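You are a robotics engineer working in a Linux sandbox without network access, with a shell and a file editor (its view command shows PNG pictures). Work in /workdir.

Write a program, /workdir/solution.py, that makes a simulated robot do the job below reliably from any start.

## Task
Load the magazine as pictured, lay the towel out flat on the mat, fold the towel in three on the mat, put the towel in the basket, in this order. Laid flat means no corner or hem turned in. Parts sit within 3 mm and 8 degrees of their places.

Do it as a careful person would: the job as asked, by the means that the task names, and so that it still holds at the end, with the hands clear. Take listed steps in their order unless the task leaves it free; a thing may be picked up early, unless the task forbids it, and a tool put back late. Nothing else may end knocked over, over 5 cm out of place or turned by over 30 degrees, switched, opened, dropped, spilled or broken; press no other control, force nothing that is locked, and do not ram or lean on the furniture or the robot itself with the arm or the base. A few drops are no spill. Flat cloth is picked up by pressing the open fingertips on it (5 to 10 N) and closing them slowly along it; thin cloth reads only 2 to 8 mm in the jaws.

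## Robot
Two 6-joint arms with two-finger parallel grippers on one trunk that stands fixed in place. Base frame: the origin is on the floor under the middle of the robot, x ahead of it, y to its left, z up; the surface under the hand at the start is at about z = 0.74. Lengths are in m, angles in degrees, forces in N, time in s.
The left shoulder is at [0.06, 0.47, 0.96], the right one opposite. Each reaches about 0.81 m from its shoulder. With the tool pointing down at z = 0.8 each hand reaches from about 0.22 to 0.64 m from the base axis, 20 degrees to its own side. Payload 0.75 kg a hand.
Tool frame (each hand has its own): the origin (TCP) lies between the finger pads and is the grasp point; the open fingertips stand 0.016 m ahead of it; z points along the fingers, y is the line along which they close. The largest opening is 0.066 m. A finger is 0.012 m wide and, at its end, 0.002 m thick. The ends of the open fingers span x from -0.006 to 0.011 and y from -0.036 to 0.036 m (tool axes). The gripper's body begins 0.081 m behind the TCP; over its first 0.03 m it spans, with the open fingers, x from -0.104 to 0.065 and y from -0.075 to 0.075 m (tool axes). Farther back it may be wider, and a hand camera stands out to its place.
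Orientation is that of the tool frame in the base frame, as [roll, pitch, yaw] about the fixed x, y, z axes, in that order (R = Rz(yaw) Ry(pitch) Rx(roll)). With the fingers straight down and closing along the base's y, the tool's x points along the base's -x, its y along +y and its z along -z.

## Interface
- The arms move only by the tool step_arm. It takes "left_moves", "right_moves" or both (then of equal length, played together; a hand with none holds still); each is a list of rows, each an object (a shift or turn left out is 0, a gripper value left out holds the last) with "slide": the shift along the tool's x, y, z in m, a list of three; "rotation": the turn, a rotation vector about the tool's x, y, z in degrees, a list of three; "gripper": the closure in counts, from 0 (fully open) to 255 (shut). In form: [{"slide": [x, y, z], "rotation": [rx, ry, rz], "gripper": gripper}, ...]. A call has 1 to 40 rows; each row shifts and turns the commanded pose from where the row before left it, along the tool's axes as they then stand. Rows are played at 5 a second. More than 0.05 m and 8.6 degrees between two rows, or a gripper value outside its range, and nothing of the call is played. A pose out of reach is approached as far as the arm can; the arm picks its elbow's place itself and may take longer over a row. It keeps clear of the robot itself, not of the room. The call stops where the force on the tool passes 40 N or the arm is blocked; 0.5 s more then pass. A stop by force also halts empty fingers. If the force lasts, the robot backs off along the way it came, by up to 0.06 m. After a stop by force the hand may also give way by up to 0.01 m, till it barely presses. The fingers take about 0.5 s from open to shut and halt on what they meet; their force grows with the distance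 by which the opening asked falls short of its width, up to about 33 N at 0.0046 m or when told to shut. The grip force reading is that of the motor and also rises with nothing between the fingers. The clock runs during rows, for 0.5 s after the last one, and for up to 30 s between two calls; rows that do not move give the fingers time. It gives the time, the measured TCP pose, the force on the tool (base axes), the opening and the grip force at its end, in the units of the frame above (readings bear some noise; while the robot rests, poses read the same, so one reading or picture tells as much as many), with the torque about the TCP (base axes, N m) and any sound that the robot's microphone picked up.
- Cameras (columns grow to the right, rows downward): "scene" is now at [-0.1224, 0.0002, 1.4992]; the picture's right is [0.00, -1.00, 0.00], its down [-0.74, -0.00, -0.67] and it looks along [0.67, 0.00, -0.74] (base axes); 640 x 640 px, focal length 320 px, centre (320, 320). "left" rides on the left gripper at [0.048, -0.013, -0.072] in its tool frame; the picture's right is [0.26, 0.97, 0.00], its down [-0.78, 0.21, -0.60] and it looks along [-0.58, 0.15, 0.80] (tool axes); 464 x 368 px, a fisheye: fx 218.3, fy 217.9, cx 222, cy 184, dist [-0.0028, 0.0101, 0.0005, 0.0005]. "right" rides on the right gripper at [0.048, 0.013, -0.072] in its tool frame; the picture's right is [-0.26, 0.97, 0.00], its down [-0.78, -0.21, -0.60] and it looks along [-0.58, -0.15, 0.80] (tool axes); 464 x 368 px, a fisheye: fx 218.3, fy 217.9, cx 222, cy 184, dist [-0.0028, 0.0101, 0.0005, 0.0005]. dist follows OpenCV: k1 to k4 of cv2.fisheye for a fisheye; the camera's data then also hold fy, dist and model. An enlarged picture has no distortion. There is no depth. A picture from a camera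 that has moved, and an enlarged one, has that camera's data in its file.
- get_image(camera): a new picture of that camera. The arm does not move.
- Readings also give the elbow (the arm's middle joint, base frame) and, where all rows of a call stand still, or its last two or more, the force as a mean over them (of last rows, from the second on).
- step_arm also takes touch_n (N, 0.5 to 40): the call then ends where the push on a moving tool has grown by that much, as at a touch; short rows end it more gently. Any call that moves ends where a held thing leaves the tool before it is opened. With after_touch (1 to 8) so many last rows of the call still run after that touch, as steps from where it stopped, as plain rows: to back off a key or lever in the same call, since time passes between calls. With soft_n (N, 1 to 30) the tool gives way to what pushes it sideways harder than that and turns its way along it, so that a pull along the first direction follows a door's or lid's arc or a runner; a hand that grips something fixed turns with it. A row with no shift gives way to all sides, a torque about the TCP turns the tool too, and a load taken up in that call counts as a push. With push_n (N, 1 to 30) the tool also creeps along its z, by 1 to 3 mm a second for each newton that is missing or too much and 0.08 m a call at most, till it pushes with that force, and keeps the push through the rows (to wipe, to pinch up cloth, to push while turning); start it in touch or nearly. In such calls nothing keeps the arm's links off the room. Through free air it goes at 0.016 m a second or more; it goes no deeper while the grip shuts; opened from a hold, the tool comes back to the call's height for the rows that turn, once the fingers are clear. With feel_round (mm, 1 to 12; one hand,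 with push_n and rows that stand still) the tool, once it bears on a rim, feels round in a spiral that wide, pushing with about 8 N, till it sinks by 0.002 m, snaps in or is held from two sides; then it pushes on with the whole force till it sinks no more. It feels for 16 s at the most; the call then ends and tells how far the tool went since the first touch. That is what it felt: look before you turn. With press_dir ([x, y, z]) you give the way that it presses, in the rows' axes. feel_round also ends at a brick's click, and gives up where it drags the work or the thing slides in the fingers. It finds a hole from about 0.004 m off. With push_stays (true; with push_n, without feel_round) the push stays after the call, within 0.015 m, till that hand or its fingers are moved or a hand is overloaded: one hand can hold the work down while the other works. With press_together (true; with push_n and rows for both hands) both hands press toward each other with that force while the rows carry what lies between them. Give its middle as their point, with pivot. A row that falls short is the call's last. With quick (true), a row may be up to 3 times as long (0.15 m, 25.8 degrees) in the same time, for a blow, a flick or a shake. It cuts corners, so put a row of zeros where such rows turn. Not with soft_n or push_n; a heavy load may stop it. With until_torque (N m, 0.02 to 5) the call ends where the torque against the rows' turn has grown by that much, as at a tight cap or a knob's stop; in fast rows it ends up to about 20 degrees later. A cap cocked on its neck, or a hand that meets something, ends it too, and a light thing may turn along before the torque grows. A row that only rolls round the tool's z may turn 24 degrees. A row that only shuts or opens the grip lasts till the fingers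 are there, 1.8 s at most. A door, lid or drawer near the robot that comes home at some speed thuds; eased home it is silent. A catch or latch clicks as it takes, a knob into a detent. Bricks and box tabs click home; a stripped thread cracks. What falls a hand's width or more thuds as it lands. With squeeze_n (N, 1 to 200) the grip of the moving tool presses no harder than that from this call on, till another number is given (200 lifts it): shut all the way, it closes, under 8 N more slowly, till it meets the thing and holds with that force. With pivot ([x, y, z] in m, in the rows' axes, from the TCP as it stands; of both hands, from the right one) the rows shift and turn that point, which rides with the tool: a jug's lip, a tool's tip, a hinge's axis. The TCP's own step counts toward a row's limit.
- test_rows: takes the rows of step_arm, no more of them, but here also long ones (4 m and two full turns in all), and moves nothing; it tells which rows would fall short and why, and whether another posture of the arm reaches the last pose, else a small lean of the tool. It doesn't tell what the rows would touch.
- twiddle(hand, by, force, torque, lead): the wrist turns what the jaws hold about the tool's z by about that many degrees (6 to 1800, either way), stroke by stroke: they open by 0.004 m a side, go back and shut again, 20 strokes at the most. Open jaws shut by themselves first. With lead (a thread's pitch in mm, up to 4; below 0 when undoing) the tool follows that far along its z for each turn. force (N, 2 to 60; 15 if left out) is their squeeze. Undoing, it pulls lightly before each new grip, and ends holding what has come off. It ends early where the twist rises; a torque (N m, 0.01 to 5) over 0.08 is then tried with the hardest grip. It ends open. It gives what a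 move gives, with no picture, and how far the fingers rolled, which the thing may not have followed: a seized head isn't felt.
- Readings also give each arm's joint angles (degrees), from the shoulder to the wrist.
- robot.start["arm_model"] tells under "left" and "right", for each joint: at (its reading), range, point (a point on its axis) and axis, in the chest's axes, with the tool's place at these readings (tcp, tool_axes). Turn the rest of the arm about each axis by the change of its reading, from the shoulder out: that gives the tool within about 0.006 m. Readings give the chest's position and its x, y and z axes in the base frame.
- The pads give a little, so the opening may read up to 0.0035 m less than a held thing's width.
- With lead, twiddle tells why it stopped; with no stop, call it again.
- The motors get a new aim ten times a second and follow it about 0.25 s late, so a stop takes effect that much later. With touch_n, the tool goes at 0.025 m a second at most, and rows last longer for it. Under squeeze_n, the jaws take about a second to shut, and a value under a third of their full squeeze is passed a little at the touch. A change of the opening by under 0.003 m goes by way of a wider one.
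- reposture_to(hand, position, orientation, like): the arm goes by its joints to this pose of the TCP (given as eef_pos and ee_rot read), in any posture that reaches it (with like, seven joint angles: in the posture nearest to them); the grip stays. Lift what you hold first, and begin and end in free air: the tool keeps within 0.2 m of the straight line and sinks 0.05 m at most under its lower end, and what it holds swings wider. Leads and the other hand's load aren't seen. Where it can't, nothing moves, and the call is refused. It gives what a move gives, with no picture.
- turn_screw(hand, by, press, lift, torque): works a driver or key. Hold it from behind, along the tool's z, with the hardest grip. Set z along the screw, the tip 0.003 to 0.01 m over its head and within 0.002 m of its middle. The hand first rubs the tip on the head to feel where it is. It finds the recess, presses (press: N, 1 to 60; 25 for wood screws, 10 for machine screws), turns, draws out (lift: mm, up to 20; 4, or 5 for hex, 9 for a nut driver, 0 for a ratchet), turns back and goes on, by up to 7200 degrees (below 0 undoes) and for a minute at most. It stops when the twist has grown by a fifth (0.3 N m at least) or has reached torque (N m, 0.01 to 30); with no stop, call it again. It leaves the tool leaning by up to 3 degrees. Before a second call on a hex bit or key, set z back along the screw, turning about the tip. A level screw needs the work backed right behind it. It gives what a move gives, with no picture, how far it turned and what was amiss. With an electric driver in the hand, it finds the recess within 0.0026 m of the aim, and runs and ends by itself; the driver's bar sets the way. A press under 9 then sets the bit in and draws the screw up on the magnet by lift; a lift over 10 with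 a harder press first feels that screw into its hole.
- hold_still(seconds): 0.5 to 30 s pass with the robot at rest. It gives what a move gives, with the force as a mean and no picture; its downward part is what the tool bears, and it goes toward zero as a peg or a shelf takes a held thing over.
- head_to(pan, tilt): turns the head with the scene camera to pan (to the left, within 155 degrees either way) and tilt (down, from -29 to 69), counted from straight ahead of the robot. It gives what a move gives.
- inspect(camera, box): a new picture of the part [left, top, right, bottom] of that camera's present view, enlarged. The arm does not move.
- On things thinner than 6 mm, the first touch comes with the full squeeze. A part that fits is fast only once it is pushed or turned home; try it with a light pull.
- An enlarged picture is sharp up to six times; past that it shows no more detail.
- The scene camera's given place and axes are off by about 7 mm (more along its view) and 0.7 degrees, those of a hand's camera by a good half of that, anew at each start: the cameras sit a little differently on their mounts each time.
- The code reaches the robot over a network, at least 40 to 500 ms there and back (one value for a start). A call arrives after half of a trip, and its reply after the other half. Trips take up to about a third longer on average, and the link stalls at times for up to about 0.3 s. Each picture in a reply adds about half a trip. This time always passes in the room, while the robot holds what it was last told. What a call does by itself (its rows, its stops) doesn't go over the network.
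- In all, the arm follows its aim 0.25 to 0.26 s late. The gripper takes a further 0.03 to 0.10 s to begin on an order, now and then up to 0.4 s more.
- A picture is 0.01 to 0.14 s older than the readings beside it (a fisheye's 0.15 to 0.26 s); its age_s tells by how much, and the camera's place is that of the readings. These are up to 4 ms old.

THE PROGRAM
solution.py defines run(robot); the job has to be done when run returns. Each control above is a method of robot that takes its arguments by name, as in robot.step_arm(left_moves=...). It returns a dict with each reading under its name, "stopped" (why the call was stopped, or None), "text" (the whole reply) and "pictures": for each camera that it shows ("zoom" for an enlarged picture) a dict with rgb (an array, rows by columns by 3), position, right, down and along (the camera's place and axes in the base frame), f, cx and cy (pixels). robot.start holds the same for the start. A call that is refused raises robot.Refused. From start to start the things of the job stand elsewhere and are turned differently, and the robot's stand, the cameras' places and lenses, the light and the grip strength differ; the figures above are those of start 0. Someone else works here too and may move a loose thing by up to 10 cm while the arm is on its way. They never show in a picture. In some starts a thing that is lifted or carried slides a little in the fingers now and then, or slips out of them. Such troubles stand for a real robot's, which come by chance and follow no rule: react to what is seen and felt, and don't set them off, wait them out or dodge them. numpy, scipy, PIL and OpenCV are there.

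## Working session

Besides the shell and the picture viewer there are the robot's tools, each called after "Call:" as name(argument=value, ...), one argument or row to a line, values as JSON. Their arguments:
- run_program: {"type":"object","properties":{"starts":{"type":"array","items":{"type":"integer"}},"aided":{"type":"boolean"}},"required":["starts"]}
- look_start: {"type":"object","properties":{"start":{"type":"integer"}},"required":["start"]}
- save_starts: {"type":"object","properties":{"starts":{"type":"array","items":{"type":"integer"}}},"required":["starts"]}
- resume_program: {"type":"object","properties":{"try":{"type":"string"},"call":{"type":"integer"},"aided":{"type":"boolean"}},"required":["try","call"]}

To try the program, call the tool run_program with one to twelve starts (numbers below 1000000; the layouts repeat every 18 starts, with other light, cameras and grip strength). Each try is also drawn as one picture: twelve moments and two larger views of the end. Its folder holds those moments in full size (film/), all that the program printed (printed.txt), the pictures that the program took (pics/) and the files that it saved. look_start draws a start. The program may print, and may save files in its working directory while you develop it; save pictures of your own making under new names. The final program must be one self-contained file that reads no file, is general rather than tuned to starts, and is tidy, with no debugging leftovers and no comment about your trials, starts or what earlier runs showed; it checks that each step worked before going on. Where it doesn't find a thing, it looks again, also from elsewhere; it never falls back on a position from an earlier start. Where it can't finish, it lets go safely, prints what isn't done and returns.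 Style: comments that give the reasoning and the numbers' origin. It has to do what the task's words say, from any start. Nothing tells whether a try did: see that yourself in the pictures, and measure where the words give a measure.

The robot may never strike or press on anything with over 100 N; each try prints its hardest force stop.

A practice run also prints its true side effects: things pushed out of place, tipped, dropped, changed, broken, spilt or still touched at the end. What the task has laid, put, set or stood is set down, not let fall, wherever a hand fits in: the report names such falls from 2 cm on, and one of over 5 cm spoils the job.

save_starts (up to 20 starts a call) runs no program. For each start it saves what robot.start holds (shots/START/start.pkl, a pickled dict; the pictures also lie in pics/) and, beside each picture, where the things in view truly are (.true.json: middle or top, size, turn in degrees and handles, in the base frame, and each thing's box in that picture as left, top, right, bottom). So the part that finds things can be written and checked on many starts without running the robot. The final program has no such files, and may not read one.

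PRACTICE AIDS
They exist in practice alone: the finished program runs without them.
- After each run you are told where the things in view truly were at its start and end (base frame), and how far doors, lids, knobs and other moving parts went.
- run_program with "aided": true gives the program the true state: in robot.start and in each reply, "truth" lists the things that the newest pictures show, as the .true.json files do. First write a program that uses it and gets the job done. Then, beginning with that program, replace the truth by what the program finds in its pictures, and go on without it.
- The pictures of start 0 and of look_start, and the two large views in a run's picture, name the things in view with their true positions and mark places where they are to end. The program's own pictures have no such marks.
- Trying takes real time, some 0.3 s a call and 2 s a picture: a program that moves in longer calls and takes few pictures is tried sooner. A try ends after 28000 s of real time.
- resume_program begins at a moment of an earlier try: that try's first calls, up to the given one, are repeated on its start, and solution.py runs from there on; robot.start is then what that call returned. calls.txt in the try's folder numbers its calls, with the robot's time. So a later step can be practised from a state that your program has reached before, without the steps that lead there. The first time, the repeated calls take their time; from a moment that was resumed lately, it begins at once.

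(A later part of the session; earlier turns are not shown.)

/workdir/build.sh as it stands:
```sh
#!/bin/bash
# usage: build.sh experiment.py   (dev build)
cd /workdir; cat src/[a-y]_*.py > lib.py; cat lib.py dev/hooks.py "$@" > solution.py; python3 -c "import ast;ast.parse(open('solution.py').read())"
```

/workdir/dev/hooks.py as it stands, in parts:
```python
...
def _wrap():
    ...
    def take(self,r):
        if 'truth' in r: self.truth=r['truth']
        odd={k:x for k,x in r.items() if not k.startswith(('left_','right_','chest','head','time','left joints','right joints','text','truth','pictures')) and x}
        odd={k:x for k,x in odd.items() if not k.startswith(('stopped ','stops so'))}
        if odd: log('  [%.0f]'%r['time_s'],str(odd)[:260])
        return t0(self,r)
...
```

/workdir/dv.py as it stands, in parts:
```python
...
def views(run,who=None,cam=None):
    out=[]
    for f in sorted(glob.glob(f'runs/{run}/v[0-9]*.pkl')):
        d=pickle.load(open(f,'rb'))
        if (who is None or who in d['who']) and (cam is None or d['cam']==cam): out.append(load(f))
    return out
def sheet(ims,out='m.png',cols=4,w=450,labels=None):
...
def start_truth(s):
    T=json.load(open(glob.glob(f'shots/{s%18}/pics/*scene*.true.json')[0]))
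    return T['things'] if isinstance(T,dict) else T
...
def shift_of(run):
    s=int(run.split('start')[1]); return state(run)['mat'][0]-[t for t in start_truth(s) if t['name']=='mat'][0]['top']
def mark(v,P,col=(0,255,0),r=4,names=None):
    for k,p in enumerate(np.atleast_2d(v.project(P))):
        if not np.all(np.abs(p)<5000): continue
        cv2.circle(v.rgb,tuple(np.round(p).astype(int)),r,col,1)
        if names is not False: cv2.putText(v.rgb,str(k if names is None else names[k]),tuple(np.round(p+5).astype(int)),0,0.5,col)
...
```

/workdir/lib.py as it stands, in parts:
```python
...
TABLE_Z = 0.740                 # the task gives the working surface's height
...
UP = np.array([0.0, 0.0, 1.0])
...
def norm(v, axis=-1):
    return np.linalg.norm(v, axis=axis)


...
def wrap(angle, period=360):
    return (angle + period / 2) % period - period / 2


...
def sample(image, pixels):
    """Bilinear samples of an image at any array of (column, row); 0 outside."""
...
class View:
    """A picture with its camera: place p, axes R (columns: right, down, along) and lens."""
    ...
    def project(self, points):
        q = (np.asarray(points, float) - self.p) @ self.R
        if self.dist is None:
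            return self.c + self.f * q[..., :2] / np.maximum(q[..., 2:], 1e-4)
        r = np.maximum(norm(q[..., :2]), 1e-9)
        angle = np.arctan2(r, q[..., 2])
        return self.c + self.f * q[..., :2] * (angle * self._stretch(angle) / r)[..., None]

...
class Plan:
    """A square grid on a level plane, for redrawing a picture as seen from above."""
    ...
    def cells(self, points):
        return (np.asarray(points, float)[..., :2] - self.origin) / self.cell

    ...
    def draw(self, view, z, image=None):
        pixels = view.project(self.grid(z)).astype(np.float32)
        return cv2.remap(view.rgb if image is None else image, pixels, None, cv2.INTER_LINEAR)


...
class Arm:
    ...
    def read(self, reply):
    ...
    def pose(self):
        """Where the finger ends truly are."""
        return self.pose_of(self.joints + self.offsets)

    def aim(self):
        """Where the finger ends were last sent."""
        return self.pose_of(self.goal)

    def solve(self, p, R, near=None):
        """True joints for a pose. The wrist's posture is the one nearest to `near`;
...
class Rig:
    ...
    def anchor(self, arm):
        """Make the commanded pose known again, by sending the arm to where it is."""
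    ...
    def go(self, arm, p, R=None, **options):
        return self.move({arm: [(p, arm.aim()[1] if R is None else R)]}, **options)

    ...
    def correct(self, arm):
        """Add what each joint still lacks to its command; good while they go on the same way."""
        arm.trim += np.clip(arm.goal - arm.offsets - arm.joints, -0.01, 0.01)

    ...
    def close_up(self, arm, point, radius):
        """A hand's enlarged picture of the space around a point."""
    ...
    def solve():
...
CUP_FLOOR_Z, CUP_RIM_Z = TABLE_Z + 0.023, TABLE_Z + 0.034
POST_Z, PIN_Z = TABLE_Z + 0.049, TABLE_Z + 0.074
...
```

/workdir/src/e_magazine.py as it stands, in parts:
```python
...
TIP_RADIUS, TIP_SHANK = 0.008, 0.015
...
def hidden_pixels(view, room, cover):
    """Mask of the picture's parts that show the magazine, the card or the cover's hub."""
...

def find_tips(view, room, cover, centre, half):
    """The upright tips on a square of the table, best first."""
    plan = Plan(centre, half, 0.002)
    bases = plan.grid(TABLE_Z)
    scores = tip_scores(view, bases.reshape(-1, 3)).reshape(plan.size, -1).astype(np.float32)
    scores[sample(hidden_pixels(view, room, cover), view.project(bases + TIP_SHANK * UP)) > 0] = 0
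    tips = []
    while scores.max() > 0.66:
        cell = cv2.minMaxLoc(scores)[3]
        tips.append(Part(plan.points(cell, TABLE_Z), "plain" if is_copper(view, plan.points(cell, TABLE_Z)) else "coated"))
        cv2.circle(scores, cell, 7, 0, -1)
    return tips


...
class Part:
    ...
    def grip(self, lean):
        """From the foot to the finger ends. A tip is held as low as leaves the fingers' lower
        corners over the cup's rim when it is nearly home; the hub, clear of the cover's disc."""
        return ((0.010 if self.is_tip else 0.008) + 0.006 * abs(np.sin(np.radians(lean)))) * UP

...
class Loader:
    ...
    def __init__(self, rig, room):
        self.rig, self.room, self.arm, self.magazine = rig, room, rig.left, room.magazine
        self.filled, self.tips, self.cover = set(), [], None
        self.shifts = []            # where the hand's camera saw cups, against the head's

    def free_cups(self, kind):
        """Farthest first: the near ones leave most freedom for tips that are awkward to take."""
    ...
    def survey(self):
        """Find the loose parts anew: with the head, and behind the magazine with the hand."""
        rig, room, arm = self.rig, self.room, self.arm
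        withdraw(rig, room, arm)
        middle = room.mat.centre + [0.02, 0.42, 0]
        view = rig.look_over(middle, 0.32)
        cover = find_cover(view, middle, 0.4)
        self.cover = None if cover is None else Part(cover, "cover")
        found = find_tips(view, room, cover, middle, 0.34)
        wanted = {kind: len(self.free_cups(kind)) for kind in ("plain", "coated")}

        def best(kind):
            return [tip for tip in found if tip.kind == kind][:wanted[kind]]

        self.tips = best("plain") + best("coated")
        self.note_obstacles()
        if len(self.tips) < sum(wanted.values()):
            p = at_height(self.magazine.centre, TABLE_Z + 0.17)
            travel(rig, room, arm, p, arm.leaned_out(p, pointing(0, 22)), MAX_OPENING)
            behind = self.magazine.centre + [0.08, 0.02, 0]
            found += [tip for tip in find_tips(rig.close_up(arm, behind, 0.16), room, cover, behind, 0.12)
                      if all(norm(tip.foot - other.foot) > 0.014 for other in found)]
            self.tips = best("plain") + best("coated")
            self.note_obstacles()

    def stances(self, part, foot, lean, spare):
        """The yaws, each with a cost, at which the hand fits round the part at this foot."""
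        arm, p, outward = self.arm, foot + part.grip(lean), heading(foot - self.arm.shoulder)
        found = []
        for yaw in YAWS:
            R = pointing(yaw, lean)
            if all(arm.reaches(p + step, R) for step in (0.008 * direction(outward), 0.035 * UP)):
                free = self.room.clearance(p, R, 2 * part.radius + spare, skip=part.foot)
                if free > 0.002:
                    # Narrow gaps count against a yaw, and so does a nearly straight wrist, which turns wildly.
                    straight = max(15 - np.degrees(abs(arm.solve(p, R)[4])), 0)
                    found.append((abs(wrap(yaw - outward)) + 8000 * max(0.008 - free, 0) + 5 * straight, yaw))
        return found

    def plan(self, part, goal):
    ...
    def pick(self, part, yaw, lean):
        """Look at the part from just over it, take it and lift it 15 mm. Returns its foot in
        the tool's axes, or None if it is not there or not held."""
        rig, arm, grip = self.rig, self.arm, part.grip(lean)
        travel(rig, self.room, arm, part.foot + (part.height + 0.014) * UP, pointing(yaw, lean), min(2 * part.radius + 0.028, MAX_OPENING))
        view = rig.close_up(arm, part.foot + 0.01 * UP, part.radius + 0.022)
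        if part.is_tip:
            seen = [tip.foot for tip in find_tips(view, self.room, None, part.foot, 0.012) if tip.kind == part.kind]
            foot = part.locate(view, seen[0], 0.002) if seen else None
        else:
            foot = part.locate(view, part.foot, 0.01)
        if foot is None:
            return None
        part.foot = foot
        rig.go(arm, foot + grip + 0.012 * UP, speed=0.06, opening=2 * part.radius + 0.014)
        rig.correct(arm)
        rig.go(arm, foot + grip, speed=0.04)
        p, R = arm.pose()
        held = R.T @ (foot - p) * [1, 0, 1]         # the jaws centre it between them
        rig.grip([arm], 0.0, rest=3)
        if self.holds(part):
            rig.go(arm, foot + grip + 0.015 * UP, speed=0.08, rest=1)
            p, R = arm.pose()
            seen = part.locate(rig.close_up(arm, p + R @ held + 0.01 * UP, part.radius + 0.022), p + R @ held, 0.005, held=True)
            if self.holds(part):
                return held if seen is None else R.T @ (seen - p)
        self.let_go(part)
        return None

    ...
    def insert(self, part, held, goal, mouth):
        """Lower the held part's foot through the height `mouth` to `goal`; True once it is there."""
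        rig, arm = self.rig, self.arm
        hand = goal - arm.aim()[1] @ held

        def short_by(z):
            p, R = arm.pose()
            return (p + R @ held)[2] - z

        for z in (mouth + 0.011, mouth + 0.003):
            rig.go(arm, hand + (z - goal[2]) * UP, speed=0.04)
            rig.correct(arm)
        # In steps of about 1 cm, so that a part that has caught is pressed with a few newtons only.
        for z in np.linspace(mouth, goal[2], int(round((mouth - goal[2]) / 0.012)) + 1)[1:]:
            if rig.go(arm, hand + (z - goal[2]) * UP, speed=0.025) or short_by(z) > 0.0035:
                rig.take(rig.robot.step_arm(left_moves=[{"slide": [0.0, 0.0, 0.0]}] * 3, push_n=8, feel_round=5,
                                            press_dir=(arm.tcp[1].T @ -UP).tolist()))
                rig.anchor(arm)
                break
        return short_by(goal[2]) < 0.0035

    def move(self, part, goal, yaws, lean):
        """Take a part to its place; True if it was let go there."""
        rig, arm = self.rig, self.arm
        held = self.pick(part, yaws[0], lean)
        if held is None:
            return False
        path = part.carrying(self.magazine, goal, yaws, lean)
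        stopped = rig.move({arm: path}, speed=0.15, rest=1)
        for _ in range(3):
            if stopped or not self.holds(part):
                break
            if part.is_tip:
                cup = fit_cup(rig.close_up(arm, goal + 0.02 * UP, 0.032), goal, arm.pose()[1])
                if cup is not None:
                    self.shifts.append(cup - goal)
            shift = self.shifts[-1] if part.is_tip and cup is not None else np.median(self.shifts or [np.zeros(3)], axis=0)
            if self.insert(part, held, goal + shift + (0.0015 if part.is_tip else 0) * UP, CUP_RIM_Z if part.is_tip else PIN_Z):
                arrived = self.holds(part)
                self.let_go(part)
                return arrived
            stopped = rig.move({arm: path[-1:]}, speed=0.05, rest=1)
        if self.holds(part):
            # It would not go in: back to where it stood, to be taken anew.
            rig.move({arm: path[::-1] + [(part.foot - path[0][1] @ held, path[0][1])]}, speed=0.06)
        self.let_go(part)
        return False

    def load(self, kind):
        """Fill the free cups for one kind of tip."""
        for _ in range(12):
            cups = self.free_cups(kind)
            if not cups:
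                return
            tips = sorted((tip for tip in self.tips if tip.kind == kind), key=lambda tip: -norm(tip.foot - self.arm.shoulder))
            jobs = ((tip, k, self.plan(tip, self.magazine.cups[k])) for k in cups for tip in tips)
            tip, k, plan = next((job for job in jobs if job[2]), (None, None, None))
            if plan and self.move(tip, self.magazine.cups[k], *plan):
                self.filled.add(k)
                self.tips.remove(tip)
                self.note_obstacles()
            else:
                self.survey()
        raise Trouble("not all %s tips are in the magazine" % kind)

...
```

View /workdir/m.png

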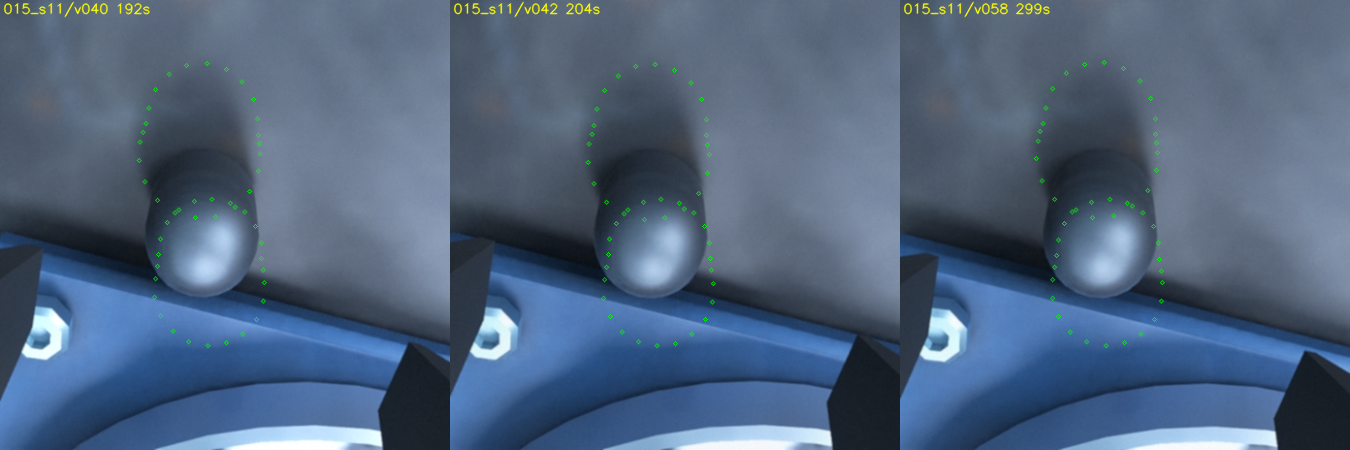

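```bash
cd /workdir; python3 - <<'E'
import re
f='src/e_magazine.py'; s=open(f).read()
s=s.replace('''def find_tips(view, room, cover, centre, half):
    """The upright tips on a square of the table, best first."""''','''def find_tips(view, centre, half, hidden=None):
    """The upright tips on a square of the table, best first. None is sought in the mask `hidden`."""''')
s=s.replace('''    scores[sample(hidden_pixels(view, room, cover), view.project(bases + TIP_SHANK * UP)) > 0] = 0
''','''    if hidden is not None:
        scores[sample(hidden, view.project(bases + TIP_SHANK * UP)) > 0] = 0
''')
s=s.replace("found = find_tips(view, room, cover, middle, 0.34)","found = find_tips(view, middle, 0.34, hidden_pixels(view, room, cover))")
s=s.replace('''            found += [tip for tip in find_tips(rig.close_up(arm, behind, 0.16), room, cover, behind, 0.12)
''','''            view = rig.close_up(arm, behind, 0.16)
            found += [tip for tip in find_tips(view, behind, 0.12, hidden_pixels(view, room, cover))
''')
s=s.replace("find_tips(view, self.room, None, part.foot, 0.012)","find_tips(view, part.foot, 0.012)")
s=s.replace('''        self.shifts = []            # where the hand's camera saw cups, against the head's
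''','''        self.shifts = []            # where the hand's camera saw cups, against the head's
        self.failures = []          # (foot, yaw) of the attempts that came to nothing
''')
s=s.replace('''                    straight = max(15 - np.degrees(abs(arm.solve(p, R)[4])), 0)
                    found.append((abs(wrap(yaw - outward)) + 8000 * max(0.008 - free, 0) + 5 * straight, yaw))
''','''                    straight = max(15 - np.degrees(abs(arm.solve(p, R)[4])), 0)
                    failed = sum(norm(foot - other) < 0.01 and abs(yaw - tried) < 20 for other, tried in self.failures)
                    found.append((abs(wrap(yaw - outward)) + 8000 * max(0.008 - free, 0) + 5 * straight + 80 * failed, yaw))
''')
s=s.replace('''        """Lower the held part's foot through the height `mouth` to `goal`; True once it is there."""''','''        """Lower the held part's foot through the height `mouth` to `goal`; True once it is in."""''')
s=s.replace('''            if rig.go(arm, hand + (z - goal[2]) * UP, speed=0.025) or short_by(z) > 0.0035:
                rig.take(rig.robot.step_arm(left_moves=[{"slide": [0.0, 0.0, 0.0]}] * 3, push_n=8, feel_round=5,
                                            press_dir=(arm.tcp[1].T @ -UP).tolist()))
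                rig.anchor(arm)
                break
        return short_by(goal[2]) < 0.0035
''','''            if rig.go(arm, hand + (z - goal[2]) * UP, speed=0.025) or short_by(z) > slack:
                rig.take(rig.robot.step_arm(left_moves=[{"slide": [0.0, 0.0, 0.0]}] * 3, push_n=8, feel_round=4,
                                            press_dir=(arm.tcp[1].T @ -UP).tolist()))
                rig.anchor(arm)
                break
        return short_by(goal[2]) < slack
''')
s=s.replace('''        hand = goal - arm.aim()[1] @ held

''','''        hand = goal - arm.aim()[1] @ held
        # A part that has caught stays at the mouth; one that is halfway is as good as in.
        slack = min((mouth - goal[2]) / 2, 0.006)

''')
s=s.replace('''        rig.go(arm, foot + grip, speed=0.04)
        p, R = arm.pose()
''','''        rig.go(arm, foot + grip, speed=0.04)
        if abs((arm.pose()[0] - foot - grip)[2]) > 0.0015:
            # The first correction can overshoot; the second starts from a settled arm.
            rig.correct(arm)
            rig.go(arm, foot + grip + 0.012 * UP, speed=0.06)
            rig.go(arm, foot + grip, speed=0.04)
        p, R = arm.pose()
''')
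s=s.replace('''            if self.insert(part, held, goal + shift + (0.0015 if part.is_tip else 0) * UP, CUP_RIM_Z if part.is_tip else PIN_Z):
''','''            # A tip goes as deep as leaves the fingers over the rim; the last millimetres it settles by itself.
            spare = max(0.0015 + (part.grip(lean) + path[-1][1] @ held)[2], 0.0005) if part.is_tip else 0
            if self.insert(part, held, goal + shift + spare * UP, CUP_RIM_Z if part.is_tip else PIN_Z):
''')
s=s.replace('''        held = self.pick(part, yaws[0], lean)
        if held is None:
            return False
''','''        self.failures.append((part.foot, yaws[0]))      # of no account once the part has left that place
        held = self.pick(part, yaws[0], lean)
        if held is None:
            return False
''')
s=s.replace("for _ in range(12):\n            cups","for _ in range(16):\n            cups")
open(f,'w').write(s)
f='dev/hooks.py'; s=open(f).read()
print('stops so' in s)
s=s.replace("not k.startswith(('stopped ','stops so'))","not k.startswith(('stopped ','stops so')) and 'stops so far' not in k")
open(f,'w').write(s)
E
grep -n "stops so" dev/hooks.py | cut -c1-200; grep -c . src/e_magazine.py; python3 - <<'E'
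import pickle
d=pickle.load(open('/workdir/runs/012_start0/v%03d.pkl'%25,'rb')); print([t for t in d['truth'] if t['name']=='towel'])
E
```

```text
True
29:        odd={k:x for k,x in odd.items() if not k.startswith(('stopped ','stops so')) and 'stops so far' not in k}
323
[{'name': 'towel', 'centre': [0.382, -0.094, 1.016], 'corners': [[0.447, -0.134, 0.898], [0.377, -0.005, 0.956], [0.306, -0.083, 0.957], [0.415, -0.16, 0.86]], 'top_z': 1.207, 'own_corners': [[0.306, -0.083, 0.957], [0.388, -0.15, 0.829], [0.377, -0.005, 0.956], [0.39, -0.13, 1.194]], 'lies_open': 0.13}]
```

```bash
cd /workdir; cat > t1.py <<'E'
from dv import *
ims=[]
for s in range(18):
    st=pickle.load(open(f'shots/{s}/start.pkl','rb')); v=View(st['pictures']['scene']); T=start_truth(s)
    t=[t for t in T if t['name']=='towel'][0]; m=[t for t in T if t['name']=='mat'][0]
    pl=Plan([0.48,-0.28],0.40,0.002); im=pl.draw(v,TABLE_Z)
    for k,c in enumerate(t['own_corners']): cv2.circle(im,tuple(pl.cells(c).round().astype(int)),3,(0,255,0),1)
    ims.append(np.rot90(im[::-1],1).copy())
sheet(ims,cols=6,w=330,labels=[str(k) for k in range(18)])
E
python3 t1.py
```

```text
(no output)
```

View /workdir/m.png

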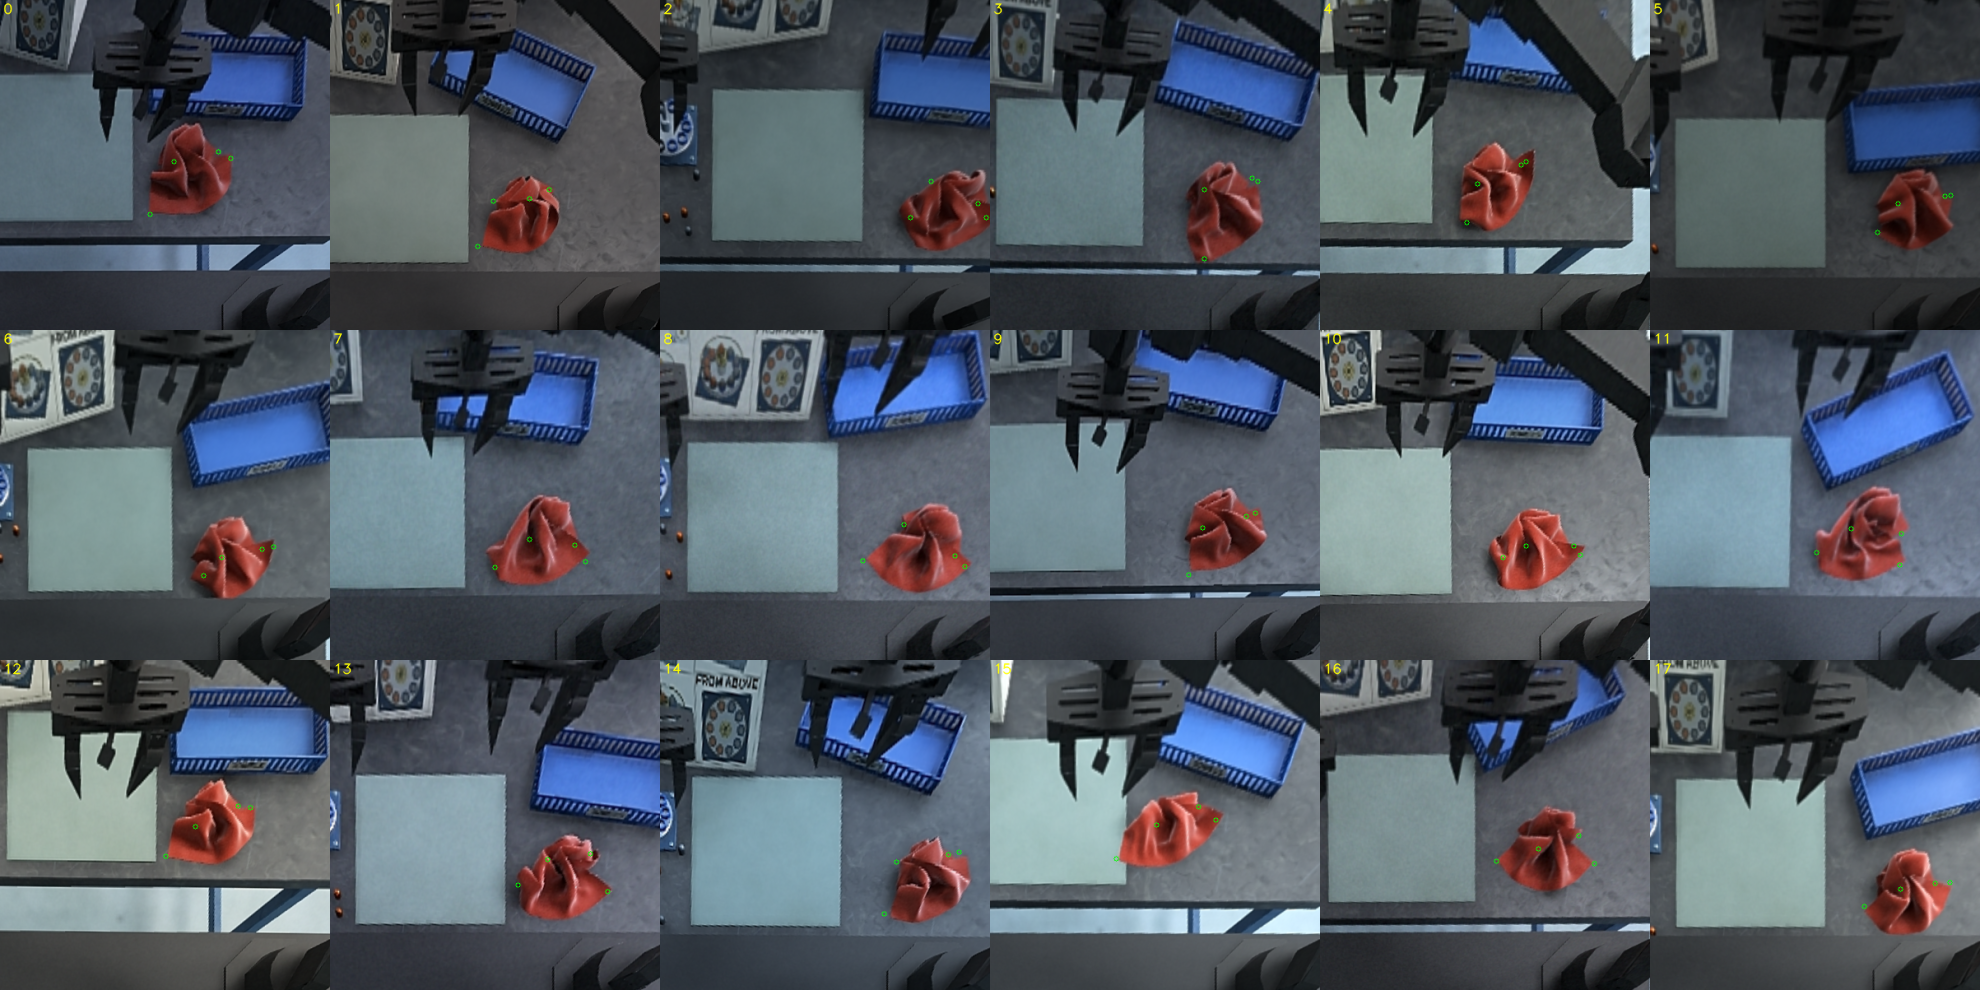

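```bash
cd /workdir; cat > t1.py <<'E'
from dv import *
ims=[]
for s in (0,5,8,12):
    V=views(f'012_start{s}',None,'scene'); ims+= [V[-6],V[-5],V[-2],V[-1]]
    for v in V[-2:]:
        t=[t for t in v.truth if t['name']=='towel'][0]; mark(v,np.array(t['own_corners'])+shift_of(f'012_start{s}'))
sheet(ims,cols=4,w=480)
E
python3 t1.py
```

```text
(no output)
```

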